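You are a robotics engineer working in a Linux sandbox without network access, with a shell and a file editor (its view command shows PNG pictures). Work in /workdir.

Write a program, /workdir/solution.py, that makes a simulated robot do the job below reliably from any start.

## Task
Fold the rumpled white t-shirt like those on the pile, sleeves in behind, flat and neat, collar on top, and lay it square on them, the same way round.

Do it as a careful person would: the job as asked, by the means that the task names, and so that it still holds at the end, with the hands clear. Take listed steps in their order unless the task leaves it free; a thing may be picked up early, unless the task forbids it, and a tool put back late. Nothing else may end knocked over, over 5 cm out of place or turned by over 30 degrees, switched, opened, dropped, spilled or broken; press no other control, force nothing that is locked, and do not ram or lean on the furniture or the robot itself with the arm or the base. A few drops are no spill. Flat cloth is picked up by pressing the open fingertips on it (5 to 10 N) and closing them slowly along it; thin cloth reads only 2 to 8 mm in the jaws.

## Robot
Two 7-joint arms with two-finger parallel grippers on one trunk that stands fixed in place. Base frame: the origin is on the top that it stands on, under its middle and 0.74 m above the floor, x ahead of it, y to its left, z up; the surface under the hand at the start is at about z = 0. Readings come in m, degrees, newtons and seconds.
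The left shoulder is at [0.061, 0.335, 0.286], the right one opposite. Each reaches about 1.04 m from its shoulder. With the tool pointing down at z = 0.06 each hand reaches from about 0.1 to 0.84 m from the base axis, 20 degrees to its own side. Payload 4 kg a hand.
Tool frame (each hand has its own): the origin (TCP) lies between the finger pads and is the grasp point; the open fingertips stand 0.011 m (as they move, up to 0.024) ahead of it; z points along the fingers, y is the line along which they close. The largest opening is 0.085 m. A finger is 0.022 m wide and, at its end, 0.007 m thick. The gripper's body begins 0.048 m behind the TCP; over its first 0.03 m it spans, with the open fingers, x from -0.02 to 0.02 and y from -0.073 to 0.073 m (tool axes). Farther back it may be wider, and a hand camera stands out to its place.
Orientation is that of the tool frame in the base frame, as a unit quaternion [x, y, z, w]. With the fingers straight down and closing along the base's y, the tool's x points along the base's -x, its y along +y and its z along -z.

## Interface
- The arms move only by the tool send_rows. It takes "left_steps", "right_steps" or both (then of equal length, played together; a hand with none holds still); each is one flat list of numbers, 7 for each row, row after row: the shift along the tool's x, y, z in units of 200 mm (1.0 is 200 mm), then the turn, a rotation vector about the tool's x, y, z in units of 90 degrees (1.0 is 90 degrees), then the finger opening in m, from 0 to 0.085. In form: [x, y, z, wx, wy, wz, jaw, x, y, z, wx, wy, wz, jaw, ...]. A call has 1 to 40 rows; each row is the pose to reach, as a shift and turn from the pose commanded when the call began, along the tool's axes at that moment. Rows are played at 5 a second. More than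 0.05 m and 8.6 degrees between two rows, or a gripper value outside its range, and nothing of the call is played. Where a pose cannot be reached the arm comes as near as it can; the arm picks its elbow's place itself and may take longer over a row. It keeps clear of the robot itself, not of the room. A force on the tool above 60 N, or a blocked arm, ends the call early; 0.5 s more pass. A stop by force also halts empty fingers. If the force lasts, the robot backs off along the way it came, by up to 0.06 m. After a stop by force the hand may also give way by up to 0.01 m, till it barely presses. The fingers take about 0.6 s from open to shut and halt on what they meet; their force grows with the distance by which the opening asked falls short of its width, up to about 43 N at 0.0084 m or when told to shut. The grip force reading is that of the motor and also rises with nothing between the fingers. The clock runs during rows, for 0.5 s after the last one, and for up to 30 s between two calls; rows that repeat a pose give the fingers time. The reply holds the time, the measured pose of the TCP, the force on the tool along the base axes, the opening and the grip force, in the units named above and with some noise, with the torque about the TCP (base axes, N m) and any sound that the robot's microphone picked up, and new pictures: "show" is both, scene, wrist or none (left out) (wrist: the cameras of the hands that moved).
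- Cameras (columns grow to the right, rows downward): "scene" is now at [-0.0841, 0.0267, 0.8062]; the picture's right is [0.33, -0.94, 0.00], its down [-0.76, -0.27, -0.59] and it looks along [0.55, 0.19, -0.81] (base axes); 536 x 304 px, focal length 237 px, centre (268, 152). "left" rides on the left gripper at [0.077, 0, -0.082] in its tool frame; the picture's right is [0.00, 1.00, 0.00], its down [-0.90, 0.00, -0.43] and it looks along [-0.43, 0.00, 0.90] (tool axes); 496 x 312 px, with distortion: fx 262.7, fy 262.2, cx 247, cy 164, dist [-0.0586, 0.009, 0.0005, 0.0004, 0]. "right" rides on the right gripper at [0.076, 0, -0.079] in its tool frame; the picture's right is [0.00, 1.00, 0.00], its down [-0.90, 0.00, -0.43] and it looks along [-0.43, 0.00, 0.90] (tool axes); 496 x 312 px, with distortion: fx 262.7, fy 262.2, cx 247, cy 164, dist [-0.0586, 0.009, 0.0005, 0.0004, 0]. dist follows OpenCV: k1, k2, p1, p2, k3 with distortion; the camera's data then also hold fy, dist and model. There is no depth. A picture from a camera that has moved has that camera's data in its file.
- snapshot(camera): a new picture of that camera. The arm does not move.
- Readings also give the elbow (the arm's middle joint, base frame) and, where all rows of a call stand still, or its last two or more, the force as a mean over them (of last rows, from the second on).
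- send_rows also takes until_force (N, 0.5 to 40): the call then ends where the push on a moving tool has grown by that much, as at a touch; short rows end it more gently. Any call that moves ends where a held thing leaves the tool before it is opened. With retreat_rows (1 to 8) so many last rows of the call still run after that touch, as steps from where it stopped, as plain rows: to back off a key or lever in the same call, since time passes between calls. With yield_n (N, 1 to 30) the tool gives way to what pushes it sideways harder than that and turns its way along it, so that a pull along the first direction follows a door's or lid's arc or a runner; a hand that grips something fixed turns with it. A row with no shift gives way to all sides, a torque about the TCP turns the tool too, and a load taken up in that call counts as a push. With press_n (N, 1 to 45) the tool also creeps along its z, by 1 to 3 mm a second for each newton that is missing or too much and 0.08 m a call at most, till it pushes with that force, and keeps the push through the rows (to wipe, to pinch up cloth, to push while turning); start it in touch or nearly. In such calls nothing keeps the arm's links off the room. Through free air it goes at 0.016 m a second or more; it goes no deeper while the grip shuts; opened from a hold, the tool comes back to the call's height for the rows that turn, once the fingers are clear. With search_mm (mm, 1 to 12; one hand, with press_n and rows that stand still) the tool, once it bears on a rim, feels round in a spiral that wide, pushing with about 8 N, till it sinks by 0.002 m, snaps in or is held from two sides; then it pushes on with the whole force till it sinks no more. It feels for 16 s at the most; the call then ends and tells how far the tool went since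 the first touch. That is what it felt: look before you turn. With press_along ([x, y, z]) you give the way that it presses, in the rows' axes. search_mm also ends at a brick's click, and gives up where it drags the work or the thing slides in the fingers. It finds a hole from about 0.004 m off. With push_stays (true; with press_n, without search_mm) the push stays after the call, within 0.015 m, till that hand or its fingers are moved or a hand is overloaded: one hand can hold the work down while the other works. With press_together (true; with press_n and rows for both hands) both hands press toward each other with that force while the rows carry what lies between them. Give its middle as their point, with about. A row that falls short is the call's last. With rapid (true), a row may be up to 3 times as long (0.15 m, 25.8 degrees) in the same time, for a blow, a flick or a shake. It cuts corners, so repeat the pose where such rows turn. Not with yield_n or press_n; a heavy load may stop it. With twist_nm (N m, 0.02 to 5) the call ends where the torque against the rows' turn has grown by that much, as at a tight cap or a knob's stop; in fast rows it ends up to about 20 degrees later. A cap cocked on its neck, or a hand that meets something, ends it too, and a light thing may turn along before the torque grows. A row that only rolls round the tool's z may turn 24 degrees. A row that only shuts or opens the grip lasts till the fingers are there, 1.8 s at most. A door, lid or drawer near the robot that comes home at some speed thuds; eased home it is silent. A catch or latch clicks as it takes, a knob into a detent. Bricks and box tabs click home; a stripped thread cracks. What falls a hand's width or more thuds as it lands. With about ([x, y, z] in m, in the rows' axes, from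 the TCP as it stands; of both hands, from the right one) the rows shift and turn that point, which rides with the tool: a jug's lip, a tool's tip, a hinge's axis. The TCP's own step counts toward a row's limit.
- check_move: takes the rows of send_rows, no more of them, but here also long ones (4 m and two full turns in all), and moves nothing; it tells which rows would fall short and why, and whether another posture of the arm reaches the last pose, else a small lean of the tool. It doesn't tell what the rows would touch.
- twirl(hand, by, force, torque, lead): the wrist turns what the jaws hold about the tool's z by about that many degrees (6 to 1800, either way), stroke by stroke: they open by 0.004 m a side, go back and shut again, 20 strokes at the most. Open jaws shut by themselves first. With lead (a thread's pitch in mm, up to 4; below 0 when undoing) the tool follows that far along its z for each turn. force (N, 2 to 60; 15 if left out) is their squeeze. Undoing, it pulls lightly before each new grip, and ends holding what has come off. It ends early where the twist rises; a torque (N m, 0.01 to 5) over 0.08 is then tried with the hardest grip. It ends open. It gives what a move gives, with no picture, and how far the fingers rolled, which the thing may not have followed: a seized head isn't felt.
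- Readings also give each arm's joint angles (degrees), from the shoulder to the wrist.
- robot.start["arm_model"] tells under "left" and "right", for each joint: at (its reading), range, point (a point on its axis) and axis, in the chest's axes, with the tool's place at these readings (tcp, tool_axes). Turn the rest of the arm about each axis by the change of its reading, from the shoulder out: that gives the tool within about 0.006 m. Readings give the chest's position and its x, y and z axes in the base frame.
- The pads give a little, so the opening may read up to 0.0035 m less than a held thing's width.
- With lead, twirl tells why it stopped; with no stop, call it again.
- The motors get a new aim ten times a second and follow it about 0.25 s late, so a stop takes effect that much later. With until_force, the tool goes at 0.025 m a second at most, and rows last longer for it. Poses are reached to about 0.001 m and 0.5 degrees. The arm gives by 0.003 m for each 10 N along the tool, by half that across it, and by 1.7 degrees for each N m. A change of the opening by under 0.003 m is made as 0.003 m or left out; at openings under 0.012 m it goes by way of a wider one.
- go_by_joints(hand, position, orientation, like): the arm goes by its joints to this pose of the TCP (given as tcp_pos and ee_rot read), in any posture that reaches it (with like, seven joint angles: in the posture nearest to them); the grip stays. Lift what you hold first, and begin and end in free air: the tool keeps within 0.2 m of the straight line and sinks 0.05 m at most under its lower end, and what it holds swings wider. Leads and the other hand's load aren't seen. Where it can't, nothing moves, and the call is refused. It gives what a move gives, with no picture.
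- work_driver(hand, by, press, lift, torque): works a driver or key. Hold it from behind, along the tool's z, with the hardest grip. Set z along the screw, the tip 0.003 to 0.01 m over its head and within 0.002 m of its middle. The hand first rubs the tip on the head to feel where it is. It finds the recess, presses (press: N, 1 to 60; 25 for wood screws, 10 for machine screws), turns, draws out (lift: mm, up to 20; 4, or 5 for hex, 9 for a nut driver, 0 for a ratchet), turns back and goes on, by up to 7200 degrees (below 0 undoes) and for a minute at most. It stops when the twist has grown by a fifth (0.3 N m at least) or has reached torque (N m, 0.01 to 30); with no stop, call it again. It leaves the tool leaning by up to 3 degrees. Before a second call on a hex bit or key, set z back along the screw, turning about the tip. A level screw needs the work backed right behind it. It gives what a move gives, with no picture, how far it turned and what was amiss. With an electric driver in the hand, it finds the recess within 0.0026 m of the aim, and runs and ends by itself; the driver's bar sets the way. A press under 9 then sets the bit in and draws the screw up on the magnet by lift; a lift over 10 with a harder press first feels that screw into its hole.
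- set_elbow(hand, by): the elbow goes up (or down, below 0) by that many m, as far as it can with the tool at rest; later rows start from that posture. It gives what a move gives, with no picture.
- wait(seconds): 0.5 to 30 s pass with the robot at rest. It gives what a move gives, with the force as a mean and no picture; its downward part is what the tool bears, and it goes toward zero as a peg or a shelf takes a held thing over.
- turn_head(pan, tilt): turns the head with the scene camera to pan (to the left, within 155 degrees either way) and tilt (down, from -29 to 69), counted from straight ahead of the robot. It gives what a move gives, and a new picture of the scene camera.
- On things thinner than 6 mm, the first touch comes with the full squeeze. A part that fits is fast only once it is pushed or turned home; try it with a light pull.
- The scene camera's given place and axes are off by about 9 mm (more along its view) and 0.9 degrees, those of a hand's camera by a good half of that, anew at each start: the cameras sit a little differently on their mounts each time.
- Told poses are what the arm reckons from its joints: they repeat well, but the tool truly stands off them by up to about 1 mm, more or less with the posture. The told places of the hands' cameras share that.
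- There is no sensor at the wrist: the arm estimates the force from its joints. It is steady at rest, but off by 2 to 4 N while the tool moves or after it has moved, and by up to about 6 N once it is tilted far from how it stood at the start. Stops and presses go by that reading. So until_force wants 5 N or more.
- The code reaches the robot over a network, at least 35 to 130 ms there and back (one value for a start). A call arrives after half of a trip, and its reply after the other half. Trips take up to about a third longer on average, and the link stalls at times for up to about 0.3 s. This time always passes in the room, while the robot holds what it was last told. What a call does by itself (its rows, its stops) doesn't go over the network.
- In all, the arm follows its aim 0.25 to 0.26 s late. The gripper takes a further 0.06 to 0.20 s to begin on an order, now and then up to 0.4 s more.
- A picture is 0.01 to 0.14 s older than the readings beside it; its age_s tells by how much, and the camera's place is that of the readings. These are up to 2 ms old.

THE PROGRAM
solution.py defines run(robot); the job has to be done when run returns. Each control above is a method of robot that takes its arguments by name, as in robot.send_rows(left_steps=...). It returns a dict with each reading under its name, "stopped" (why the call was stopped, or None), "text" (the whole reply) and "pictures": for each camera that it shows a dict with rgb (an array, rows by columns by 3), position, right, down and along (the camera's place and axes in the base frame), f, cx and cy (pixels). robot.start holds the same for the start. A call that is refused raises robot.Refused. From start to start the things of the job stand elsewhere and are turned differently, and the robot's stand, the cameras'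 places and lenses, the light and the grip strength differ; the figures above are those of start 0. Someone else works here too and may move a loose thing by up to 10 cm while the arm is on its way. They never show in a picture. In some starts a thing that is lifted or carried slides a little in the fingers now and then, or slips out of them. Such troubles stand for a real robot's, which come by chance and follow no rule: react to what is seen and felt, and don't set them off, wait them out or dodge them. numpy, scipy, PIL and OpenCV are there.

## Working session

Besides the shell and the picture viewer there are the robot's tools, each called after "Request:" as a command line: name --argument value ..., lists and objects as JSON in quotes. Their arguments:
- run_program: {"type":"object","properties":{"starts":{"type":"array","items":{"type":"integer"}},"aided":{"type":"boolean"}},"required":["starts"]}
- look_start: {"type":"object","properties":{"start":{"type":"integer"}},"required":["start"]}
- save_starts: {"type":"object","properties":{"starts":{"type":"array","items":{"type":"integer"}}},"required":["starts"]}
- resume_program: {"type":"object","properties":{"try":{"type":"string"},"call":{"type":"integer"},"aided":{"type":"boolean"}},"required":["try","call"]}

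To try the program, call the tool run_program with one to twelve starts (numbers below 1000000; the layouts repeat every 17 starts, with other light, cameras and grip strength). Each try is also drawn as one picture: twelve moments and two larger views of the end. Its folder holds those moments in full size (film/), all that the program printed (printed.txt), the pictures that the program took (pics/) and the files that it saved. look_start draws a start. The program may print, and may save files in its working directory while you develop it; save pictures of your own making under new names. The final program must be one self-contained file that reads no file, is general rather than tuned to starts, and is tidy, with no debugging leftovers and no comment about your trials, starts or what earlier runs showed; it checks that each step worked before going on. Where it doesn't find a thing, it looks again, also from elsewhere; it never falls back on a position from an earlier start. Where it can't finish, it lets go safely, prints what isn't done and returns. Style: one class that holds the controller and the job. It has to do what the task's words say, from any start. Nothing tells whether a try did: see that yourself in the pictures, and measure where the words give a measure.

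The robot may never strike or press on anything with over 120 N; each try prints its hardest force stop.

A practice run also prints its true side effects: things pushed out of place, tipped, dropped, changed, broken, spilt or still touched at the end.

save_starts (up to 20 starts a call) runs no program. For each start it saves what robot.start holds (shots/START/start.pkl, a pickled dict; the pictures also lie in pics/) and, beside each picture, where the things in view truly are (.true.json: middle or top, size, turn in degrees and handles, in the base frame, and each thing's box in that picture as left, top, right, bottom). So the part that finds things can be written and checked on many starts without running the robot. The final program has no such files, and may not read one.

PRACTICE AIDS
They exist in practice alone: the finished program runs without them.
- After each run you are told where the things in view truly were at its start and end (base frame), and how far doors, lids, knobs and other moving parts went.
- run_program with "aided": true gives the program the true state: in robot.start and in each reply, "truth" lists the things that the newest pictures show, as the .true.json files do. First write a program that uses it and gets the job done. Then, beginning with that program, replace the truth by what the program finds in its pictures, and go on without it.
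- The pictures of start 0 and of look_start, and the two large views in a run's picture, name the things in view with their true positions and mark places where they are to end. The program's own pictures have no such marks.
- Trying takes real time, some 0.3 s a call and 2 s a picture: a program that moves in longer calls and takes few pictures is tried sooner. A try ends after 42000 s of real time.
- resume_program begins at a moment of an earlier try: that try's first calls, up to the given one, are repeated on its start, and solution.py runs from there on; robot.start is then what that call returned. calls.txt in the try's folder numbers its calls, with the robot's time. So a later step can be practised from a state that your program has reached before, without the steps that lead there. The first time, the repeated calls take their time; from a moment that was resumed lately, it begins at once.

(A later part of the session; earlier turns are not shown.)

```bash
cd /workdir && sed -n 1484,1760p job.py
```

```text
    def map_pushes(self):
        """Places for the pile, its own first, with the costs of laying the shirt on it there and of pushes between them."""
        if self.pushes is None:
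            pile = self.home or self.pile
            spots = np.array(sorted(pile.centre + pile.way * grid(0, 0.52, 0.04).ravel(), key=lambda s: abs(s - pile.centre)))
            room = self.room(spots[:, None] + pile.way * rim_of(pile), False).min(1)
            spots = spots[(room >= min(room[0], 0.035)) & (spots.real >= min(spots[0].real, 0.2))]
            shifts, graphs = spots - spots[:, None], np.full((2, len(spots), len(spots)), np.inf)
            halfway = np.array([np.abs((spot + spots)[:, None] / 2 - spots).argmin(1) for spot in spots])
            for loaded, quarter, hand in product((0, 1), range(4), HANDS):
                inward = pile.way * 1j ** quarter
                behind = spots - inward * ((pile.width if quarter % 2 else pile.length) / 2 + 0.03)
                ways = np.broadcast_arrays(behind[:, None, None], [0.17, 0.019], -1j * inward)
                cost = self.rehearse(self.easiest_poses(*ways, (hand,), PUSH_LEANS[loaded])[1], (hand,), 2)[0]
                cost = np.maximum(np.maximum(cost, cost[:, None]), cost[halfway])
                graphs[loaded] = np.minimum(graphs[loaded], self.push_cost(shifts / inward, cost))
            at = spots[:, None, None] + pile.way * (np.array([[0.068j], [-0.068j]]) + [-0.145, 0.065])
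            laying = self.plan(at, pile.top + np.array([0.25, 0.04]), -pile.way, 0.018, hover=0.18).cost
            self.pushes = spots, laying, graphs
        return self.pushes

    @staticmethod
    def push_cost(shift, strain):
        """The cost of a push by so much along and across the normal of the pushed side."""
        slant = np.abs(np.angle(shift))
        return (2 + 5 * np.abs(shift) + 6 * slant ** 2 + over(slant, 0.47, 0.06) + over(np.abs(shift), PUSH, 0.005)
                + strain + over(strain, 0.7 * FEASIBLE, 1))

    def blocking(self, cloth, spots):
        """The cost of cloth with these points being in the pile's way, for each of the pile's places."""
        gaps = box_distance(cloth[..., None] - (spots - self.pile.centre), self.pile).min(-2, initial=1)
        return over(0.045, gaps, 0.006) * (np.abs(spots - self.pile.centre) > 0.03)

    def places_for_pile(self, cloth=NOTHING):
        """Where to have the pile when the shirt is laid on it, with the cost of that and of sliding it there and home."""
        spots, laying, (bare, loaded) = self.map_pushes()
        there = dijkstra(bare + self.blocking(cloth, spots), indices=np.abs(spots - self.pile.centre).argmin())
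        cost = laying + 0.25 * (there + dijkstra(loaded.T, indices=0))
        return spots[cost.argsort()], np.sort(cost)

    def plan_pushes(self, goals, way, cloth):
        """Plans to push the pile toward each goal with the sides of the open fingers, turning it toward a way."""
        pile = self.pile
        shifts = goals - pile.centre
        quarter = np.round(np.angle(shifts / pile.way) / (np.pi / 2))
        inward, depth = pile.way * 1j ** quarter, np.where(quarter % 2, pile.width, pile.length) / 2
        turn = np.clip(np.angle(way / pile.way), -0.08 - 1.5 * np.abs(shifts), 0.08 + 1.5 * np.abs(shifts))
        slant = np.clip(np.angle(shifts / inward) - turn / 2, -0.5, 0.5)
        ahead, aside = inward * np.exp(1j * (slant + turn / 2)), np.clip(-depth * np.tan(slant), -0.028, 0.028)
        touch = inward * (1j * aside - depth - 0.013)
        at = pile.centre + np.c_[touch - 0.028 * inward, touch, touch * np.exp(1j * turn) + ahead * dot(shifts, ahead)]
        bulge = -2.6 * aside        # the pile's sides are rounded, so off their middle they slant
        across = -1j * inward[:, None] * np.exp(1j * np.c_[bulge, bulge, bulge + turn])
        plan = self.plan(at[:, None], 0.019, across[:, None], -0.02, PUSH_LEANS[int(self.loaded)], 0.17, 0.0)
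        return plan, self.push_cost(shifts / inward, plan.cost) + over(0.06, np.abs(at[:, :1] - cloth).min(1, initial=1), 0.005)

    def push_pile(self, choice):
        pile = self.pile
        self.approach(choice, 0.085)
        hand, (_, behind, touch, end, back, lifted) = choice.hands[0], (changed(p, jaw=0.085) for p in choice.poses[0])
        self.move({hand: [behind]})
        self.home = self.home or SimpleNamespace(**vars(pile))
        try:
            self.move({hand: [touch, end, end]}, step=0.02)
        finally:
            pile.centre += place(self.pose_of(hand) - touch)
            self.folding_places = None
        self.move({hand: [back, lifted]})
        self.doubt = 0.0

    def slide_pile(self, goal, way, cloth):
        """Slides the pile round the cloth as near to a place as it can be pushed, looking at it after each push."""
        for tries in range(14):
            with self.recovering():
                self.pile_has_moved()
                pile, (spots, _, graphs) = self.pile, self.map_pushes()
                if max(abs(goal - pile.centre), 0.07 * abs(np.angle(pile.way / way))) < min(0.022 + 0.002 * tries, 0.034):
                    return
                graph, blocked, off = graphs[int(self.loaded)], self.blocking(cloth, spots), np.abs(spots - pile.centre)
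                near = (off > 0.018) & (off < PUSH + 0.03)
                plan, graph[off.argmin(), near] = self.plan_pushes(spots[near], way, cloth)
                onward = blocked + dijkstra((graph + blocked).T, indices=np.abs(spots - goal).argmin())
                choice = self.choose(plan, (graph[off.argmin()] + onward)[near] - plan.cost)
                if choice.total > 150:
                    return
                self.push_pile(choice)

    def pile_astray(self):
        """How far the pile is from where it stood before it was first pushed; its turn counts too."""
        home = self.home or self.pile
        return max(abs(self.pile.centre - home.centre), 0.09 * abs(np.angle(self.pile.way / home.way)))

    def return_pile(self, cloth=NOTHING):
        if self.pile_astray() > 0.025:
            self.slide_pile(self.home.centre, self.home.way, cloth)

    def packet(self, way):
        """Looks at the folded shirt; its way points to its open end, where the collar is."""
        view = self.look(0.42, 0.018)
        box = self.box_round(view, view.mask, way)
        self.insist_on(self.faults(box), 0.3)
        return box

    def faults(self, box):
        """How far the folded shirt in the newest view is from being neat: 1 is just good, infinite will not do."""
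        view, pile = self.view, self.pile
        local, ink = (view.cells - box.centre) / box.way, view.ink & grown(view.mask, -2)
        if ink.sum() * CELL ** 2 < 0.002:
            return {"front": np.inf}
        plain, shade = grown(view.mask, -3) & ~grown(ink, 2), np.log(view.rgb.max(-1) + 4)
        fine, coarse = (cv2.GaussianBlur(shade * plain, (0, 0), blur) / (cv2.GaussianBlur(plain.astype("f4"), (0, 0), blur) + 1e-4)
                        for blur in (1.3, 4))
        grooves = (groove_depth(np.where(plain, fine, coarse)) > 0.1) & plain & grown(view.mask, -5)
        off_collar = np.hypot((local.real - box.length / 2) / 0.085, local.imag / 0.08 * self.loaded) > 1
        length = box.length if self.loaded else box.length + 0.8 * self.shortfall(box)
        ring, bulges = (view.ring - box.centre) / box.way, []
        for outward, half in ((1j, box.length / 2), (-1j, box.length / 2), (-1, box.width / 2)):
            side = ring / outward
            side = side.real[(side.real > 0) & (np.abs(side.imag) < half - 0.035)]
            bulges.append(np.ptp(np.percentile(side, [40, 98])) if len(side) else 1)
        return {"pleats": (grooves & off_collar).sum() * CELL ** 2 / 0.0002, "bulges": max(bulges) / 0.014,
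                "middle": abs(np.percentile(local.imag[ink], [1, 99]).mean()) / 0.02, "corners": (1 - box.fill) / 0.14,
                "size": max(abs(length - pile.length - 0.002), abs(box.width - pile.width - 0.002)) / 0.022}

    def shortfall(self, packet):
        """By how much the folded shirt seems too short for a curled collar, which unrolls as it is carried."""
        return np.clip(self.pile.length - 0.008 - packet.length, 0, 0.015)

    def insist_on(self, faults, leniency):
        """Rejects the folded shirt for its worst fault, less readily with each round."""
        worst = max(faults, key=faults.get)
        if faults[worst] > 1 + leniency * self.round / (ROUNDS - self.round):
            raise Misshapen(f"the folded shirt is not neat ({worst})")

    def packet_grips(self, packet):
        """Where to pinch the open end of the folded shirt: deeper if its lower half is short, or has been missed."""
        bite = np.clip(2 * packet.length - 0.376, 0.052, 0.064) + 0.007 * self.misses
        return packet.length / 2 - bite + np.array([0.068j, -0.068j]), bite

    def plan_carrying(self, packet, centre, way, level):
        """Plans to lift the folded shirt by its open end and draw it down on a level at each place."""
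        middle, lying, centre, way = np.broadcast_arrays(packet.centre, packet.way, centre, way)
        grips = self.packet_grips(packet)[0]
        held, drop = middle[:, None] + lying[:, None] * grips, packet.length / 2 + grips[0].real
        end = centre + way * (grips[0].real + 0.01 - 0.7 * self.shortfall(packet))
        at, z, across = self.laying(held, -lying[:, None], held.mean(1) - 0.7 * drop * lying, end, way, way / lying,
                                    drop, 0.035, 0.004)
        z = z + [0, self.pile.top - 0.015, self.pile.top - 0.015, level + 0.005, level + 0.015, level + 0.012]
        first = FINE_LEANS - 0.19j if self.doubt < 0.5 else LOW_LEANS - 1j * min(0.26 - 0.09 * self.doubt, 0.19)
        return self.plan(at, z, across, 0.018, np.array([first] * 2 + [LOW_LEANS] * 7)[:, None], 0.18, opening=0.054)

    def stacking_cost(self, centre, way):
        """How hard it is to get folded shirts at these places onto the pile."""
        goals, costs = (part[:60] for part in self.places_for_pile())
        costs = costs + self.blocking(centre[:, None] + way[:, None] * rim_of(self.pile), goals)
        best = np.c_[costs.argmin(1), (costs + 12 * np.abs(goals - centre[:, None])).argmin(1)]
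        packets = SimpleNamespace(centre=centre.repeat(2), way=way.repeat(2), length=self.pile.length)
        carrying = self.plan_carrying(packets, goals[best.ravel()], self.pile.way, self.pile.top).cost
        return (np.take_along_axis(costs, best, 1) + carrying.reshape(-1, 2)).min(1)

    def carry(self, packet, choice):
        bite = self.packet_grips(packet)[1]
        self.handle(choice, 0.0003, bite, bite, 0.0052 * (self.misses < 2))

    def put_aside(self, packet):
        """Lays the folded shirt where it is easier to take to the pile from; returns the way to its open end."""
        centre, way, cost = self.placements(rim_of(packet), np.array([0.13, -0.1]), 12, 0.03)
        cost += np.minimum(self.stacking_cost(centre, way), 3 * FEASIBLE) + 2 * np.abs(np.angle(way / self.pile.way))
        choice = self.choose(self.plan_carrying(packet, centre, way, 0.0), cost + 2 * np.abs(centre - packet.centre))
        self.carry(packet, choice)
        self.last_seen = centre[choice.index]
        return way[choice.index]

    def stack(self, way):
        """Takes the folded shirt to the pile, which is first slid within reach of both hands if need be."""
        self.pile_has_moved()
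        slides = asides = 0
        for _ in range(9):
            with self.recovering():
                packet = self.packet(way)
                cloth = self.view.cells[self.view.mask][::20]
                centres, costs = self.places_for_pile(cloth)
                stays = np.abs(centres - self.pile.centre) == np.abs(centres - self.pile.centre).min()
                best = np.argsort(costs - 1e3 * stays)[:40]
                centres, costs = np.where(stays, self.pile.centre, centres)[best], (costs + 3 * slides * ~stays)[best]
                choice = self.choose(self.plan_carrying(packet, centres, self.pile.way, self.pile.top), 0.7 * costs)
                if choice.total > (1.5 + asides) * FEASIBLE or choice.cost > FEASIBLE:
                    if asides == 3:
                        break
                    way, asides = self.put_aside(packet), asides + 1
                elif choice.index:
                    self.slide_pile(centres[choice.index], self.pile.way, cloth)
                    slides += 1
                else:
                    self.carry(packet, choice)
                    self.loaded = True
                    return
        raise Misshapen("the folded shirt could not be taken to the pile")

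    def check_stack(self):
        """Makes sure that the shirt lies neatly on the pile and sticks out nowhere."""
        pile = self.pile
        for _ in range(4):
            with self.recovering():
                box = self.box_in_view(self.watch(pile.centre, 0.42), pile.centre, pile.top + 0.012, pile.way)
                if not box:
                    continue
                self.load_shift, self.load_turn = (box.centre - pile.centre) / pile.way, box.way / pile.way
                local = (self.view.cells[self.view.mask] - pile.centre) / pile.way
                ends = np.array([np.percentile(part, [0.3, 99.7]) for part in (local.real, local.imag)])
                beyond = ends * [-1, 1] + CELL - np.array([[pile.length], [pile.width]]) / 2
                return self.insist_on({**self.faults(box), "overhang": beyond.max() / 0.014}, 0.2)
        raise Misshapen("the shirt is not seen on the pile")

    def take_off(self):
        """Draws the shirt off the pile and onto the table."""
        for tries in range(6):
            with self.recovering():
                if tries == 3:
                    self.return_pile()
                self.pile_has_moved()
                beside = self.view.mask & (box_distance(self.view.cells, self.pile) > 0.04)
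                if beside.sum() * CELL ** 2 < 0.015:
                    inward = self.pile.way * np.array([1, 1j, -1, -1j])
                    self.draw_out(self.view, (self.pile.centre - 0.08 * inward, inward, np.zeros(4)),
                                  self.pile.top + 0.014 - 0.002 * tries)
                self.loaded, self.load_shift, self.load_turn = False, 0, 1
                return
        raise Stuck("the shirt lies on the pile, but not neatly")

    def survey(self):
        """Finds the table, the pile and the shirt, and makes sure of the cameras."""
        self.find_table()
        with self.recovering():
            self.check_walls()
        self.find_pile()
        for _ in range(3):
            with self.recovering():
                self.look()
                self.calibrate_cameras()
                self.pile_has_moved()
                self.feel_pile()
                self.pile = self.pile_in_view(self.watch(self.pile.centre, 0.42), self.pile.centre, self.pile.top) or self.pile
                return

    def fold_and_stack(self):
        """Does the job, and does it anew from the spreading on whenever the shirt turns out untidy."""
        for self.round in range(ROUNDS):
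            self.misses, self.barred = 0, {hand: np.zeros((0, 3)) for hand in HANDS}
            try:
                if self.loaded:
                    self.take_off()
                self.stack(self.fold_in_half(self.fold_sides(self.spread_out())))
                self.check_stack()
                if self.pile_astray() > 0.025:
                    self.return_pile()
                    self.check_stack()
                return
            except Misshapen as fault:
                print("not good enough:", fault)
        self.return_pile(NOTHING if self.loaded else self.look().outline)
        raise Stuck("the shirt could not be folded neatly")

    def run(self):
        try:
            self.survey()
            self.fold_and_stack()
            if self.pile_astray() > 0.045:
                raise Stuck("the pile could not be put back in its place")
        except (Stuck, Mishap) as problem:
            self.let_go()
            print("not done:", problem)


def run(robot):
    ShirtFolder(robot).run()
```

```bash
cd /workdir && sed -n 192,560p job.py
```

```text
    # ---------------------------------------------------------------- the arms

    def joints(self, hand):
        return np.radians(self.now[hand + "_joint angles"])

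    def pose_of(self, hand, yaw_near=0.0):
        at = np.array(self.now[hand + "_tcp_pos"])
        axes = Rotation.from_quat(self.now[hand + "_ee_rot"]).as_matrix()
        lean = unit(place(axes[:, 2])) * np.arccos(np.clip(-axes[2, 2], -1, 1))
        flat = place(Rotation.from_rotvec([-lean.imag, lean.real, 0]).apply(axes[:, 0]))
        return pose(place(at), at[2], yaw_near + np.angle(flat * np.exp(-1j * yaw_near)), lean, self.jaw[hand])

    def chain(self, hand, q):
        """Points of the joints and the TCP, axes of the joints and the tool's axes at joint angles q."""
        model = self.robot.start["arm_model"][hand]
        known = np.array(model["point"] + [model["tcp"]]) + self.robot.start["chest position"]
        turn, points, axes = np.eye(3), [np.broadcast_to(known[0], (*q.shape[:-1], 3))], []
        for axis, link, angle in zip(np.array(model["axis"]), np.diff(known, axis=0),
                                     np.moveaxis(q - np.radians(model["at"]), -1, 0)[..., None, None]):
            cross = np.cross(np.eye(3), axis)
            turn = turn @ (np.eye(3) + np.sin(angle) * cross + (1 - np.cos(angle)) * (cross @ cross))
            axes.append(turn @ axis)
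            points.append(points[-1] + turn @ link)
        return np.stack(points, -2), np.stack(axes, -2), turn @ np.transpose(model["tool_axes"])

    def posture(self, hand, p):
        """The joint angles for poses, with the elbow straight up."""
        x, z = tool_axes(p)
        wrist = p[..., :3] - HAND * z
        out, height = place(wrist) - BASE[hand], wrist[..., 2] - SHOULDER_Z
        span = np.clip(np.hypot(np.abs(out), height), 0.12, UPPER_ARM + FOREARM - 1e-4)
        shoulder = np.arctan2(np.abs(out), height) - np.arccos(
            (UPPER_ARM ** 2 + span ** 2 - FOREARM ** 2) / (2 * UPPER_ARM * span))
        elbow = np.arccos((span ** 2 - UPPER_ARM ** 2 - FOREARM ** 2) / (2 * UPPER_ARM * FOREARM))

        def on_forearm(v):
            level = place(v) / unit(out)
            upright = (v[..., 2] + 1j * level.real) * np.exp(-1j * (shoulder + elbow))
            return upright.imag + 1j * level.imag, upright.real

        (x_across, x_along), (z_across, z_along) = on_forearm(x), on_forearm(z)
        roll = np.angle(z_across ** 2) / 2
        bend = np.arctan2(dot(z_across, np.exp(1j * roll)), z_along)
        x_across, rough = x_across * np.exp(-1j * roll), np.angle(out) - p[..., 3]
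        spin = x_along * np.sin(bend) - x_across.real * np.cos(bend) - 1j * x_across.imag
        spin = rough + np.angle(spin * np.exp(-1j * rough))
        return np.stack([np.angle(out), shoulder, 0 * roll, elbow, roll, bend, spin], -1) * self.senses[hand]

    def follow(self, hand, q, poses):
        """The joint angles that an arm goes through along poses: it moves its joints as little as it can."""
        x, z = tool_axes(poses)
        goals, passed = np.stack([x, np.cross(z, x), z], -1), []
        for i in range(poses.shape[-2]):
            points, axes, tool = self.chain(hand, q)
            effect = np.concatenate([np.cross(axes, points[..., 7:, :] - points[..., :7, :]), axes], -1)
            miss = np.concatenate([poses[..., i, :3] - points[..., 7, :],
                                   np.cross(tool, goals[..., i, :, :], axis=-2).sum(-1) / 2], -1)
            step = effect @ np.linalg.solve(effect.swapaxes(-1, -2) @ effect + 1e-4 * np.eye(6), miss[..., None])
            q = q + np.clip(step[..., 0], -0.6, 0.6)
            passed.append(q)
        return np.stack(passed, -2)

    def strain(self, hand, q, p=None):
        """The cost of postures of one arm that are to reach poses p, and the balls that stand for the arm."""
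        points, _, tool = self.chain(hand, q)
        shares = np.array([np.interp(BALLS[:, 0], range(4), one) for one in np.eye(4)]).T
        body = (shares @ points[..., 1::2, :] + BALLS[:, 1:2] * tool[..., None, :, 0]).astype("f4")
        gap = (self.distances(body[..., 5:, :], STAND[:, :3]) - RADII[5:, None] - STAND[:, 3]).min((-1, -2))
        cost = over(0.03, gap, 0.012) + over(0.05, points[..., 7, 0], 0.05) + over(q, EASY_RANGE[1], RANGE_SCALE).sum(-1)
        cost += over(EASY_RANGE[0], q, RANGE_SCALE * [1, 1, 1, 2.2, 1, 1, 1]).sum(-1) + over(0.4, q[..., 3], 0.07)
        camera, floor = body[..., -3, :], 0.0
        if self.pile:
            floor = np.maximum(self.pile.top - np.maximum(box_distance(place(camera), self.pile) - 0.02, 0), 0)
        from_trunk = np.hypot(np.abs(place(points[..., 7, :])), np.maximum(points[..., 7, 2] - 0.12, 0))
        cost += over(floor + 0.036, camera[..., 2], 0.007) + over(0.115, from_trunk, 0.012)
        cost += over(0.16, np.abs(place(points[..., 5, :]) - MAST), 0.012)
        cost += 7 * (np.linalg.norm(camera[..., None, :] - self.barred[hand], axis=-1) < 0.04).sum(-1)
        if p is not None:
            cost += over(np.linalg.norm(points[..., 7, :] - p[..., :3], axis=-1), 0.025, 0.005)
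        return cost + over(0.065, self.wall_gap(body), 0.0115), body

    def bar(self, hand, q):
        """Makes later plans avoid a posture that the robot could not take; it is known by its camera's place."""
        self.barred[hand] = np.r_[self.barred[hand], self.strain(hand, q)[1][None, -3]]

    def wall_gap(self, body):
        """How far the balls of an arm are from the walls, and from shelves that may hang there above the head."""
        gaps = [np.ones(body.shape[:-1])]
        for normal, distance, is_wall in self.edges:
            if is_wall:
                away = distance - dot(place(body), normal)
                gaps += [away, np.hypot(np.maximum(away - 0.2, 0), np.maximum(0.77 - body[..., 2], 0)) + 0.025]
        return (np.min(gaps, axis=0) - RADII).min(-1)

    @staticmethod
    def distances(a, b):
        squares = (a * a).sum(-1)[..., None] + (b * b).sum(-1)[..., None, :] - 2 * a @ b.swapaxes(-1, -2)
        return np.sqrt(np.maximum(squares, 0))

    def clash(self, one, other):
        """The cost of each posture of one arm together with each posture of the other."""
        flat = [body.reshape(*body.shape[:-3], -1, 3) for body in (one, other)]
        gaps = self.distances(*flat) - np.tile(RADII, other.shape[-3])
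        gaps = gaps.reshape(*gaps.shape[:-2], one.shape[-3], len(RADII), -1) - RADII[:, None]
        gaps = gaps.min(-2)
        return over(0.04, gaps.reshape(*gaps.shape[:-1], -1, len(RADII)).min(-1), 0.013)

    # ------------------------------------------------------------------ moving

    def rows_through(self, ways, step, turn=7.5):
        """Cuts the ways through key poses into rows, as many for each hand."""
        keys = np.array([[self.pose_of(hand, way[0][3]), *way] for hand, way in ways.items()])
        rows = []
        for a, b in zip(keys.swapaxes(0, 1)[:-1], keys.swapaxes(0, 1)[1:]):
            change = b - a
            angle = np.degrees(np.linalg.norm(change[:, 3:6], axis=1) + 0.3 * np.abs(change[:, 3]) * np.minimum(
                np.linalg.norm(change[:, 4:6], axis=1), 0.5))
            count = int(np.ceil(max(1, np.linalg.norm(change[:, :3], axis=1).max() / step, angle.max() / turn)))
            rows += [a + change * (i + 1) / count for i in range(count)]
        return dict(zip(ways, np.array(rows).swapaxes(0, 1)))

    def steps_for(self, rows):
        steps = {}
        for hand, poses in rows.items():
            start = self.pose_of(hand)
            back = rotation(start).inv()
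            turns = np.r_[[np.zeros(3)], (back * rotation(poses)).as_rotvec()]
            for before, turn in zip(turns, turns[1:]):
                if np.linalg.norm(turn - before) > np.pi:
                    turn *= 1 - 2 * np.pi / np.linalg.norm(turn)
            steps[hand + "_steps"] = np.c_[back.apply(poses[:, :3] - start[:3]) / 0.2, turns[1:] / (np.pi / 2),
                                           poses[:, 6]].round(5).ravel().tolist()
        return steps

    def in_reach(self, ways):
        """Asks the robot whether the hands can go through their key poses; bars the postures that they cannot take."""
        rows = self.rows_through(ways, 0.08, 20)
        try:
            text = self.robot.check_move(**self.steps_for(rows))["text"]
        except self.robot.Refused:
            return True
        for hand, row in re.findall(r"(left|right) hand would fall short: row (\d+)", text):
            self.bar(hand, self.follow(hand, self.joints(hand), rows[hand][:int(row)])[-1])
        return "fall short" not in text

    def rows_at_once(self, hand, poses):
        """How many rows an arm may play in one call: few near a wall, where the drift of its elbow has to be watched."""
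        q = self.joints(hand)
        body = self.strain(hand, np.r_[[q], self.follow(hand, q, poses)])[1]
        gaps, moved = self.wall_gap(body), np.cumsum(np.linalg.norm(np.diff(body, axis=0), axis=-1).max(1))
        near = gaps[1:] - np.clip(0.08 * (moved - 0.1), 0, 0.04) < min(0.02, gaps[0] - 0.002)
        turned = (rotation(self.pose_of(hand)).inv() * rotation(poses)).magnitude() > 2.9
        return min(40, int(np.argmax(np.append(near | turned, True))))

    def move(self, ways, show=None, step=0.044):
        """Takes the hands through their key poses together."""
        rows = self.rows_through(ways, step)
        while True:
            count = min(self.rows_at_once(hand, poses) for hand, poses in rows.items())
            if not count:
                raise Mishap("an arm would come too near a wall")
            last = all(count == len(poses) for poses in rows.values())
            part = {hand: poses[:count] for hand, poses in rows.items()}
            try:
                self.now = self.robot.send_rows(**self.steps_for(part), **({"show": show} if show and last else {}))
            except self.robot.Refused as refusal:
                raise Mishap(f"a move was refused: {refusal}")
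            astray = {hand: np.linalg.norm(self.pose_of(hand)[:3] - poses[-1, :3]) for hand, poses in part.items()}
            if self.now["stopped"] or max(astray.values()) > 0.012:
                for hand in part:
                    width = self.now[hand + "_grip_width"]
                    self.jaw[hand] = min(width, 0.085) if width > 0.02 else 0.0
                    if not self.now["stopped"] and astray[hand] > 0.012:
                        self.bar(hand, self.joints(hand))
                raise Mishap(f"a move ended early: {self.now['stopped'] or 'out of reach'}")
            self.jaw.update({hand: poses[-1, 6] for hand, poses in part.items()})
            if last:
                return
            rows = {hand: poses[count:] for hand, poses in rows.items()}

    def rests(self, hand, step):
        """Postures with the hand up in the air, all round an arm's base."""
        out = np.exp(1j * np.radians(np.arange(-105, 106, step)))[:, None]
        poses = pose(BASE[hand] + out * np.array([0.29, 0.36, 0.5]), np.array([0.18, 0.3, 0.3]), np.angle(out))
        return self.posture(hand, poses[np.abs(place(poses)) > 0.085])

    def route(self, goals):
        """The moves, of one arm at a time and straight in its joints, that lead clear to the goal postures."""
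        stops, costs, bodies, share = {}, {}, {}, np.linspace(0, 1, 11)[:, None]
        for hand in HANDS:
            q = stops[hand] = np.array([self.joints(hand), goals.get(hand, self.joints(hand)), *self.rests(hand, 30)])
            change = q[None, :, None] - q[:, None, None]
            cost, bodies[hand] = self.strain(hand, q[:, None, None] + share * change)
            tcp = bodies[hand][..., -1, :]
            ends = tcp[:, :, [0, -1]]
            cost += over(np.linalg.norm(tcp - np.c_[1 - share, share] @ ends, axis=-1), 0.15, 0.02)
            cost += over(np.maximum(ends[..., 2].min(-1, keepdims=True) - 0.035, HOVER - 0.02), tcp[..., 2], 0.006)
            if self.loaded:
                cost += over(self.pile.top + 0.11, tcp[..., 2], 0.01) * (box_distance(place(tcp), self.pile) < 0.08)
            cost += 0.05 + np.abs(change).max(-1) / 8 + self.doubt * self.random.random(cost.shape) ** 4
            gaps = self.wall_gap(bodies[hand])
            cost[gaps.min(-1) < np.minimum(0.025, gaps[..., 0] - 0.002)] = np.inf
            costs[hand] = cost
        n = len(q)
        graph, each = np.zeros((n, n, n, n)), np.arange(n)
        for hand, edges in zip(HANDS, (graph, graph.transpose(1, 0, 3, 2))):
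            clash = self.clash(bodies[hand], bodies[OTHER[hand]][each, each, 0])
            weights = (costs[hand][..., None] + clash).sum(2)
            weights[clash.max(2) > np.maximum(clash[:, :, [0, -1]].max(2) + 1, 7)] = 0
            weights[np.abs(stops[hand] - stops[hand][:, None]).max(-1) < 0.03] = 1e-3
            edges[:, each, :, each] = weights.transpose(2, 0, 1)
        after = dijkstra(graph.reshape(n * n, -1).T, indices=n + 1, return_predecessors=True)[1]
        node, moves = 0, []
        while node != n + 1:
            if after[node] < 0:
                raise Mishap("the arms have no clear way there")
            moves += [(hand, stops[hand][b]) for hand, a, b in zip(HANDS, divmod(node, n), divmod(after[node], n))
                      if np.abs(stops[hand][b] - stops[hand][a]).max() >= 0.03]
            node = after[node]
        return moves

    def travel(self, goals):
        """Takes empty hands through the air to postures."""
        low = {hand: [changed(self.pose_of(hand), z=HOVER)] for hand in HANDS if self.pose_of(hand)[2] < HOVER - 0.02}
        if low:
            self.move(low)
        for hand, q in self.route(goals):
            points, _, tool = self.chain(hand, q)
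            try:
                self.now = self.robot.go_by_joints(hand=hand, position=points[7].tolist(), like=np.degrees(q).tolist(),
                                                   orientation=Rotation.from_matrix(tool).as_quat().tolist())
            except self.robot.Refused as refusal:
                self.bar(hand, q)
                raise Mishap(f"the {hand} hand cannot get there: {refusal}")
            if self.now["stopped"]:
                raise Mishap(f"the {hand} hand was held up: {self.now['stopped']}")

    def parking(self, hand, other_postures, target):
        """A posture that keeps an arm out of the other's way and off a place, and its cost."""
        q = np.array([self.joints(hand), *self.rests(hand, 10)])
        cost, body = self.strain(hand, q)
        cost += self.clash(body, self.strain(OTHER[hand], other_postures)[1]).max(1) * 3
        cost += over(0.34, np.abs(place(body[:, 7:]) - target).min(1), 0.1) + over(0.2, body[:, -1, 2], 0.05)
        cost += np.abs(q - q[0])[:, :4].max(1) + over(0, body[:, -1, 0], 0.1)
        cost += 50 * (self.wall_gap(self.strain(hand, np.linspace(q[0], q, 7))[1]).min(0) < -0.03)
        cost += self.doubt * self.random.random(len(cost))
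        return q[cost.argmin()], cost.min()

    # ---------------------------------------------------------------- planning

    def room(self, at, with_pile=True):
        """How far a place on the table is from its edges and from what stands on it."""
        gaps = [distance - dot(at, normal) for normal, distance, _ in self.edges]
        gaps += [np.abs(at - base) - 0.05 for base in BASE.values()]
        gaps += [np.abs(at) - 0.045, np.abs(at - np.clip(np.real(at), -0.16, 0)) - 0.03]
        if self.pile and with_pile:
            gaps.append(box_distance(at, self.pile))
        return np.min(gaps, axis=0)

    def easiest_poses(self, at, z, across, hands, leans, tip=0.0):
        """Which way round and how leaning the tools stand best at the key poses; also the cost of that."""
        costs, bodies, poses, n = [], [], [], leans.shape[-1]
        for i, hand in enumerate(hands):
            here, height = at[:, i, :, None, None], z[:, i, :, None, None]
            out = unit(here - BASE[hand])
            yaw = np.unwrap(np.angle(across[:, i]))[..., None, None] + np.array([[np.pi / 2], [-np.pi / 2]])
            twist = yaw - np.angle(out)
            yaw = yaw - 2 * np.pi * np.round((twist.max(1) + twist.min(1))[:, None] / (4 * np.pi))
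            lean = np.where(height < 0.19, 1j * across[:, i, :, None, None] * leans, out * HIGH_LEANS)
            options = pose(here - tip * unit(lean) * np.sin(np.abs(lean)), height, yaw, lean).reshape(*at.shape[::2], 2 * n, 7)
            cost, body = self.strain(hand, self.posture(hand, options), options)
            costs.append(cost + self.awkwardness(options) + 0.02 * np.repeat(yaw - np.angle(out), n, 2)[..., 0] ** 2)
            bodies.append(body)
            poses.append(options.reshape(*at.shape[::2], 2, n, 7))
        count, keys = costs[0].shape[:2]
        if len(hands) == 1:
            total = costs[0].reshape(count, keys, 2, n)
        else:
            total = costs[0][..., None] + costs[1][..., None, :] + self.clash(*bodies)
            total = total.reshape(count, keys, 2, n, 2, n).swapaxes(3, 4).reshape(count, keys, 4, n * n)
        least = total.min(-1)
        summed = 0.7 * least.max(1) + 0.3 * least.mean(1)
        each, key, flips = np.arange(count)[:, None], np.arange(keys), summed.argmin(1)[:, None]
        leans = total[each, key, flips].argmin(-1)
        choices = [(flips, leans)] if len(hands) == 1 else [(flips // 2, leans // n), (flips % 2, leans % n)]
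        return summed.min(1), np.stack([p[each, key, flip, lean] for p, (flip, lean) in zip(poses, choices)], 1)

    @staticmethod
    def awkwardness(p):
        """The cost of a lean, which matters most close to the table."""
        return (np.abs(place(p[..., 4:])) / np.interp(p[..., 2], [0.05, 0.06, 0.1, 0.12], [0.33, 0.55, 0.55, 1.2])) ** 2

    def rehearse(self, poses, hands, parts):
        """The cost of going through key poses from the best of three elbow places, and the postures to start from."""
        costs, bodies, starts = [], [], []
        for hand, keys in zip(hands, poses.swapaxes(0, 1)):
            landing = np.where(np.arange(7) == 2, keys[:, 1:2], keys[:, :1])
            way = np.concatenate([keys[:, [0, 0]], between(np.concatenate([keys[:, :1], landing], 1), parts),
                                  between(keys[:, 1:], parts)], 1)[:, None]
            swivels = np.array([[0], [0.6], [-0.6]]) * [-0.6, 0, 1, 0, -0.3, 0, 0] * self.senses[hand]
            q = self.follow(hand, self.posture(hand, keys[:, :1]) + swivels, way)[:, :, 2:]
            cost, body = self.strain(hand, q, way[:, :, 2:])
            cost += over(0.0, q[..., 1] * self.senses[hand][1], 0.25)
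            if len(hands) == 1:
                cost += over(0.28, np.abs(place(way[:, :, 2:]) - BASE[OTHER[hand]]), 0.07)
            costs.append((cost + self.awkwardness(keys).max(1)[:, None, None] + [[0], [0.2], [0.2]]).swapaxes(1, 2))
            bodies.append(body.swapaxes(1, 2))
            starts.append(q[:, :, 0])
        total = costs[0]
        if len(hands) == 2:
            total = (costs[0][..., None] + costs[1][..., None, :] + self.clash(*bodies)).reshape(*total.shape[:2], 9)
        summed = 0.7 * total.max(1) + 0.3 * total.mean(1)
        choices = np.unravel_index(summed.argmin(1), (3,) * len(hands))
        return summed.min(1), np.stack([q[np.arange(len(q)), i] for q, i in zip(starts, choices)], 1)

    def plan(self, at, z, across, sweep=SWEEP, leans=LOW_LEANS, hover=HOVER, tip=FINGER, opening=OPENING):
        """Cost, hands, tool poses and first postures for ways of one or two pinches.

        at, z and across (the line along which the fingers close) are indexed by candidate, pinch and key pose.
        The poses begin with one above where the open fingers land; they end with the sweep and one above that.
        """
        at, z, across = (np.pad(part, ((0, 0), (0, 0), (1, 2)), "edge") for part in np.broadcast_arrays(at, z, across))
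        at[..., 0] -= opening / 2 * across[..., 0] * (tip > 0)
        at[..., -2:] += (sweep * unit(at[..., -3] - at[..., -4]))[..., None]
        z[..., [0, -2, -1]] = np.maximum(z[..., [0, -2, -1]] + [0, 0.01, 0], [hover, 0, hover])
        count, pinches = at.shape[:2]
        plan = SimpleNamespace(cost=np.full(count, 1e3), hands=np.zeros((count, pinches), object), inward=across[..., 0],
                               poses=np.zeros((*at.shape, 7)), postures=np.zeros((count, pinches, 7)))
        for hands, first in product((HANDS[:pinches], HANDS[::-1][:pinches]), range(0, count, 64)):
            reach = np.abs(at[first:first + 64] - np.array([[BASE[hand]] for hand in hands])).max((1, 2))
            some = first + np.flatnonzero(reach < 0.95)
            if len(some):
                cost, poses = self.easiest_poses(at[some], z[some], across[some], hands, leans, tip)
                hopeful = cost < np.minimum(plan.cost[some], 3 * FEASIBLE)
                some, poses = some[hopeful], poses[hopeful]
            if len(some):
                cost, postures = self.rehearse(poses, hands, 4)
                better = cost < plan.cost[some]
                for name, found in (("cost", cost), ("poses", poses), ("postures", postures)):
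                    vars(plan)[name][some[better]] = found[better]
                plan.hands[some[better]] = hands
        z[..., 0] = z[..., 1]
        plan.risk = self.risk_to_pile(at, z, across, opening) * (tip > 0)
        plan.cost = np.minimum(plan.cost + plan.risk, 1e3)
        return plan

    def risk_to_pile(self, at, z, across, opening):
        """The cost of the fingers coming near the pile below its top; at the first key pose they stand so far open."""
        spans = np.r_[opening, np.full(at.shape[-1] - 1, OPENING)][:, None] / 2 - 0.004
        gaps = box_distance(at[..., None] + across[..., None] * spans * [-1, 0, 1], self.pile).min(-1)
        return (over(0.022, gaps, 0.003) * (z < FINGER + self.pile.top - 0.004)).max((1, 2))

    def choose(self, plan, extra=0.0):
        """The best of a plan's candidates, after a finer rehearsal of the likeliest; after mishaps the choice varies."""
        extra, rehearsed = extra + self.random.normal(0, self.doubt, len(plan.cost)), []
        while True:
            total = plan.cost + extra + 1e2 * (plan.cost > FEASIBLE)
            best = total.argmin() if len(rehearsed) < 24 else rehearsed[total[rehearsed].argmin()]
            if best in rehearsed or plan.cost[best] >= 1e3:
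                return SimpleNamespace(index=best, total=total[best], **{name: part[best] for name, part in vars(plan).items()})
            (cost,), (plan.postures[best],) = self.rehearse(plan.poses[[best]], plan.hands[best], 12)
            plan.cost[best] = cost + plan.risk[best]
            rehearsed.append(best)

    def crowding(self, origin, way, points, margin=0.03):
        """The cost of cloth with these points lying at each of the given places."""
        room = self.room(origin[:, None] + way[:, None] * points)
        return over(margin, room, 0.02).max(1) + 0.1 * over(margin, room, 0.02).sum(1)
```

```bash
cd /workdir && sed -n 744,800p job.py; echo ......; sed -n 858,1004p job.py; cat tools/collars.py tools/e.py
```

```text
                    if self.room(spot, False) > 0 and min(abs(spot - base) for base in BASE.values()) < 0.8)

    @staticmethod
    def eye_pose(camera, height, heading, tilt=0.0):
        """The pose that puts a hand's camera over a place, looking down or tilted along the heading."""
        lean = tilt + np.radians(19)
        return pose(camera + heading * (0.082 * np.sin(lean) - 0.077 * np.cos(lean)),
                    height - 0.082 * np.cos(lean) - 0.077 * np.sin(lean), np.angle(heading), heading * lean, 0.085)

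    def viewpoint(self, hand, eye, target):
        """The cost of taking a hand to a pose with the other one out of sight, and the postures for it."""
        q = self.follow(hand, self.posture(hand, eye), np.array([eye, eye]))[-1]
        park, cost = self.parking(OTHER[hand], q[None], target)
        return cost + self.strain(hand, q, eye)[0], {hand: q, OTHER[hand]: park}

    def shoot_from(self, hand, goals):
        self.travel(goals)
        self.move({hand: [changed(self.pose_of(hand), jaw=0.085)]}, "wrist")

    def watch(self, target, height, hands=HANDS):
        """Brings a hand's camera over a place and takes a picture; returns that hand."""
        options = []
        for hand, farther, aside in product(hands, (0, 0.06, 0.12), (0, 0.11j, -0.11j)):
            spot = target + aside * unit(target - BASE[hand])
            out, distance = unit(spot - BASE[hand]), abs(spot - BASE[hand])
            reach = np.clip(distance, 0.39, 0.66) + farther
            eye = self.eye_pose(BASE[hand] + out * reach, height, out, np.arctan2(distance - reach, height))
            cost, goals = self.viewpoint(hand, eye, target)
            cost += 8 * farther + 40 * abs(aside) + over(abs(distance - 0.48), 0.18, 0.1)
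            cost += abs(place(eye) - place(self.pose_of(hand)))
            options.append((cost + self.random.normal(0, self.doubt), hand, goals))
        _, hand, goals = min(options, key=lambda option: option[0])
        self.shoot_from(hand, goals)
        return hand

    def calibrate(self, hand, target):
        """Finds how far a hand's camera is off, from two pictures taken at one spot near a target, half a turn apart."""
        spots = target + grid(0, 0.36, 0.09).ravel()
        out = unit(spots - BASE[hand])
        off = (target - spots) / out
        eyes = self.eye_pose(spots[:, None], 0.46, out[:, None] * np.array([1j, -1j]))
        cost = self.strain(hand, self.posture(hand, eyes), eyes)[0].sum(1) + (off.real / 0.2) ** 2 + (off.imag / 0.1) ** 2
        best = np.argmin(cost + over(0.38, np.abs(spots - BASE[hand]), 0.05))
        cells, details = grid(spots[best], 0.4), []
        for eye in eyes[best]:
            self.shoot_from(hand, self.viewpoint(hand, eye, spots[best])[1])
            view = self.top_view(hand, cells, with_pile=False)
            shade = np.log(view.rgb[..., 2] + 4)
            detail = np.clip(cv2.GaussianBlur(shade, (0, 0), 1) - cv2.GaussianBlur(shade, (0, 0), 4), -0.1, 0.1)
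            details.append((detail, grown(view.visible, -8) & (self.room(cells, False) > -0.02)))
        (first, seen), (last, also_seen) = details
        shared = (grown(seen, -14) & also_seen)[14:-14, 14:-14].astype("f4")
        scores = cv2.matchTemplate(first, last[14:-14, 14:-14], cv2.TM_CCORR_NORMED, mask=shared)
        shift = complex(*np.subtract(np.unravel_index(scores.argmax(), scores.shape), 14)) * CELL / 2
        if scores.max() > 0.5 and abs(shift) < 0.017:
            self.camera_shifts[hand] = [dot(shift, place(np.asarray(self.picture(hand)[axis]))) for axis in ("right", "down")]

......
        if touched and felt[2] < above[2] - 0.005:
            self.pile.top = felt[2] - self.pinching(felt, 0, 0, 0)[2]

    def box_in_view(self, hand, centre, z, way=None):
        """The rectangle round the cloth near a place, pile and all; None if there is none."""
        view = self.top_view(hand, grid(centre, 0.35), z, with_pile=False)
        mask = min(self.blobs(view, 0.012), key=lambda m: abs(view.cells[m].mean() - centre), default=None)
        if mask is None or abs(view.cells[mask].mean() - centre) > 0.15:
            return None
        self.view, view.z, view.with_pile = self.outlined(view, mask), z, False
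        return self.box_round(view, mask, way)

    def pile_in_view(self, hand, centre, top):
        box = self.box_in_view(hand, centre, top - 0.005)
        if not box or box.fill < 0.88 or not 0.14 < box.width < box.length < 0.35:
            return None
        ink = self.view.ink & grown(self.view.mask, -4)
        if ink.any() and dot(self.view.cells[ink].mean() - box.centre, box.way) > 0:
            box.way = -box.way
        box.top = top
        return box

    def pile_has_moved(self):
        """Measures the pile's place again."""
        pile = self.pile
        centre, way = pile.centre, pile.way
        for _ in range(2):
            last = pile.centre
            box = self.box_in_view(self.watch(last, 0.42), last, pile.top + (0.01 if self.loaded else -0.005), pile.way)
            if box and max(abs(box.length - pile.length), abs(box.width - pile.width)) < 0.02 + 0.04 * self.loaded:
                pile.way = box.way / self.load_turn
                pile.centre = box.centre - pile.way * self.load_shift
            if abs(pile.centre - last) < 0.03:
                break
        moved = abs(pile.centre - centre) + 0.15 * abs(pile.way - way) > 0.015
        if moved:
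            self.folding_places, self.pushes = None, self.pushes if self.home else None
        return moved

    def height_from(self, one, other, cells, mask):
        """The height at which two pictures of a level surface agree best; None if they agree at none."""
        heights, scores = np.arange(0.005, 0.15, 0.002), []
        for z in heights:
            a, b = (self.flattened(picture, cells, z)[0] for picture in (one, other))
            a, b = ((cv2.GaussianBlur(im, (0, 0), 1) / (cv2.GaussianBlur(im, (0, 0), 6) + 1))[mask] for im in (a, b))
            scores.append(np.corrcoef(a.ravel(), b.ravel())[0, 1])
        return heights[np.argmax(scores)] if max(scores) > max(0.6, np.median(scores) + 0.2) else None

    def outlined(self, view, mask):
        """Adds one blob to a view, with the points of its outline that are plainly seen."""
        ring = border(mask)
        view.mask, view.ring, view.plain = mask, view.cells[ring], grown(view.seen, -3)[ring]
        view.outline, view.centre = view.ring[view.plain], view.cells[mask].mean()
        view.cut = view.ring[grown(view.free & ~view.seen, 3)[ring] & grown(view.free, -8)[ring]]
        return view

    def look(self, height=0.56, z=0.004):
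        """A top view of the whole shirt, whose edges are taken to lie at z."""
        for spots in ([] if self.last_seen is None else [self.last_seen], self.likely_places()):
            for spot in spots:
                views, cells, target, view = [], grid(spot, 0.55), spot, None
                while len(views) < 3:
                    views.append(self.top_view(self.watch(target, height), cells, z))
                    if views[-1].vacated.sum() * CELL ** 2 > 0.002 and self.pile_has_moved():
                        raise Mishap("the pile has moved")
                    whole = self.merged(views)
                    masks = self.blobs(whole, 0.008)
                    if not masks:
                        break
                    view = self.outlined(whole, masks[0])
                    if len(view.cut) < 8 and abs(view.centre - spot) < 0.12 + len(views) - 1:
                        break
                    target = view.centre
                    if len(view.cut) >= 8:
                        target = (view.cut[len(view.cut) // 4] + view.cut.mean()) / 2
                if view and len(view.outline) > 40:
                    self.view, self.last_seen, view.z, view.with_pile = view, view.centre, z, True
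                    return view
        raise Stuck("the shirt was not found")

    # ------------------------------------------------------- reading the shirt

    def pattern_distance(self, at):
        return sample(self.pattern_field, self.pattern_cells, at)

    @staticmethod
    def mirrored(at, normal, offset):
        return at - 2 * normal * (dot(at - MIDDLE, normal) - offset)

    def creased_distance(self, at, normal, offset):
        """Signed distance to the outline of a shirt that is folded over along one line."""
        both = np.minimum(self.pattern_distance(at), self.pattern_distance(self.mirrored(at, normal, offset)))
        return np.maximum(both, dot(at - MIDDLE, normal) - offset)

    def list_creases(self):
        """Lines along which the shirt may lie folded over, with its middle and area then."""
        cells, creases = grid(MIDDLE, 0.36, 0.01).ravel(), []
        lines = [(angle, offset) for angle in np.radians(np.arange(0, 360, 10)) for offset in np.arange(0, 0.22, 0.02)]
        for angle, offset in lines + [(0, 0.5)]:
            inside = self.creased_distance(cells, np.exp(1j * angle), offset) < 0
            creases.append((angle, offset, cells[inside].mean(), inside.sum() * 1e-4))
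        return [np.array(column) for column in zip(*creases)]

    @staticmethod
    def fitted(view, distance, guess):
        """Fits origin, turn and further numbers of a shape to the outline in a view."""
        def misses(p, at):
            return distance((at - complex(p[0], p[1])) * np.exp(-1j * p[2]), *p[3:])
        p = optimize.least_squares(misses, guess, args=(view.outline[::3],), loss="cauchy", f_scale=0.005,
                                   diff_step=None, x_scale=0.05, max_nfev=40).x
        near = view.seen[::2, ::2] & (np.abs(view.cells[::2, ::2] - view.centre) < 0.45)
        model, real = misses(p, view.cells[::2, ::2][near]) < 0, view.mask[::2, ::2][near]
        return SimpleNamespace(origin=complex(p[0], p[1]), way=np.exp(1j * p[2]), rest=p[3:],
                               match=(model & real).sum() / max(1, (model | real).sum()),
                               miss=np.minimum(np.abs(misses(p, view.outline)), 0.02).mean())

    def recognise(self, view):
        """The shirt that explains a view best, flat or folded over along one line."""
        area = view.mask.sum() * CELL ** 2
        angle, offset, middle, size = self.creases
        near = np.argsort(np.abs(np.log(size / area / 1.05)))[:220]
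        angle, offset, middle = angle[near], offset[near], middle[near]
        points = view.outline[np.linspace(0, len(view.outline) - 1, 50).astype(int)] - view.centre
        turns = np.radians(np.arange(0, 360, 7.5))
        local = points * np.exp(-1j * turns)[:, None, None] + middle[:, None]
        misses = np.abs(self.creased_distance(local, np.exp(1j * angle)[:, None], offset[:, None])).mean(-1)
        fits = []
        for _ in range(14):
            turn, i = np.unravel_index(misses.argmin(), misses.shape)
            origin = view.centre - middle[i] * np.exp(1j * turns[turn])
            fits.append(self.fitted(view, lambda at, a, d: self.creased_distance(at, np.exp(1j * a), d),
                                    [origin.real, origin.imag, turns[turn], angle[i], offset[i]]))
            misses[np.ix_(np.cos(turns - turns[turn]) > 0.95,
                          (np.cos(angle - angle[i]) > 0.9) & (np.abs(offset - offset[i]) < 0.05))] = 9
        return min(fits, key=lambda fit: fit.miss - 0.03 * fit.match)

    def flat_fit(self, view):
        """The flat shirt that comes nearest to a view."""
        turns = np.radians(np.arange(0, 360, 7.5))
        local = (view.outline[::6] - view.centre) * np.exp(-1j * turns)[:, None] + MIDDLE
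        misses = np.abs(self.pattern_distance(local)).mean(1)
        dips = np.flatnonzero((misses <= np.roll(misses, 1)) & (misses <= np.roll(misses, -1)))
        origins = view.centre - MIDDLE * np.exp(1j * turns)
        return min((self.fitted(view, self.pattern_distance, [origins[i].real, origins[i].imag, turns[i]])
                    for i in dips), key=lambda fit: fit.miss - 0.03 * fit.match)

    @staticmethod
import sys,glob,re,cv2,numpy as np,pickle
sys.path.insert(0,'/workdir')
from job import *
def get(d,n):
    v=pickle.load(open(f'{d}/look{n:03d}.pkl','rb')); N=v[1].shape[0]; u=lambda b:np.unpackbits(b)[:N*N].reshape(N,N)>0
    i,j=np.indices((N,N)); return SimpleNamespace(cells=v[0]+CELL*(i+1j*j),rgb=v[1].astype('f4'),mask=u(v[2]),seen=u(v[3]),ink=u(v[4]))
def collar(view,box):
    shade=np.log(view.rgb.max(-1)+4)
    lines=np.minimum(cv2.GaussianBlur(shade,(0,0),2.5)-cv2.GaussianBlur(shade,(0,0),0.8),0.04)*(grown(view.mask,-3)&~grown(view.ink,3))
    low,across,half,deep,skew=(p[:,None] for p in combinations(box.length/2-np.arange(0.035,0.09,0.0025),np.arange(-0.045,0.046,0.0025),np.arange(0.046,0.067,0.005),[0.045,0.06],[-0.2,0,0.2]))
    t=np.linspace(-1.2,1.2,31)
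    arcs=low+1j*across+(deep*(1-np.cos(t))+1j*half*np.sin(t))*np.exp(1j*skew)
    score=sample(lines,view.cells,box.centre+box.way*arcs).mean(1); b=score.argmax()
    return arcs[b],score[b],(low+1j*across+0.6*deep*np.exp(1j*skew))[b,0]
if __name__=='__main__':
  T=[]
  for run in sys.argv[1].split(','):
    for d in sorted(glob.glob(f'runs/{run}_start*')):
        L=open(d+'/log.txt').read().split('\n'); n=0; fresh=False
        for l in L:
            m=re.match(r'\[(\d+)\]',l)
            if m: n=int(m[1])
            if l.startswith('HANDLE fold_in_half') or l.startswith('HANDLE carry'): fresh=True
            box=None
            if l.startswith('packet') and fresh and 'P' in sys.argv[2]:
                p=l.split(); box=SimpleNamespace(centre=complex(*eval(p[4])),way=np.exp(1j*np.radians(int(p[5]))),length=float(p[1][:5])); tag='P'
            if l.startswith("box ['check_stack") and fresh and 'None' not in l and 'C' in sys.argv[2]:
                p=l[l.index(']')+1:].split(); box=SimpleNamespace(centre=complex(*eval(p[0])),way=np.exp(1j*np.radians(int(p[1]))),length=float(p[2][:5])); tag='C'
            if box:
                fresh=False; v=get(d,n); arc,sc,mid=collar(v,box); step=0.0015
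                a=np.arange(-0.125,0.125,step); b=np.arange(-0.11,0.11,step); loc=-a[:,None]-1j*b[None,:]; at=(box.centre+box.way*loc-v.cells[0,0])/CELL
                im=cv2.remap(v.rgb,at.imag.astype('f4'),at.real.astype('f4'),cv2.INTER_CUBIC)[...,::-1]; im=np.clip((im/np.median(im[60:100,50:100])-1)*300+175,0,255).astype('u1')
                for q in arc[::3]: im[np.abs(loc-q)<0.0015]=(255,0,0)
                cv2.putText(im,f'{d[-3:]}@{n}{tag}',(2,10),0,0.38,(0,0,255),1); cv2.putText(im,f'{mid.imag*1e3:.0f} s{sc*1e3:.0f} d{(box.length/2-arc.real.min())*1e3:.0f}',(2,162),0,0.42,(255,0,0),1); T.append(im)
  cols=12
  while len(T)%cols: T.append(T[0]*0)
  cv2.imwrite('view/s.png',np.vstack([np.hstack(T[i:i+cols]) for i in range(0,len(T),cols)]))
class Ed:
    def __init__(s,f): s.f=f; s.s=open(f).read()
    def rep(s,a,b,n=1):
        assert s.s.count(a)>=1,a
        assert n is None or s.s.count(a)==n,(s.s.count(a),a)
        s.s=s.s.replace(a,b)
    def between(s,a,b,new):
        i=s.s.index(a); j=s.s.index(b,i); s.s=s.s[:i]+new+s.s[j:]
    def save(s): open(s.f,'w').write(s.s)
```

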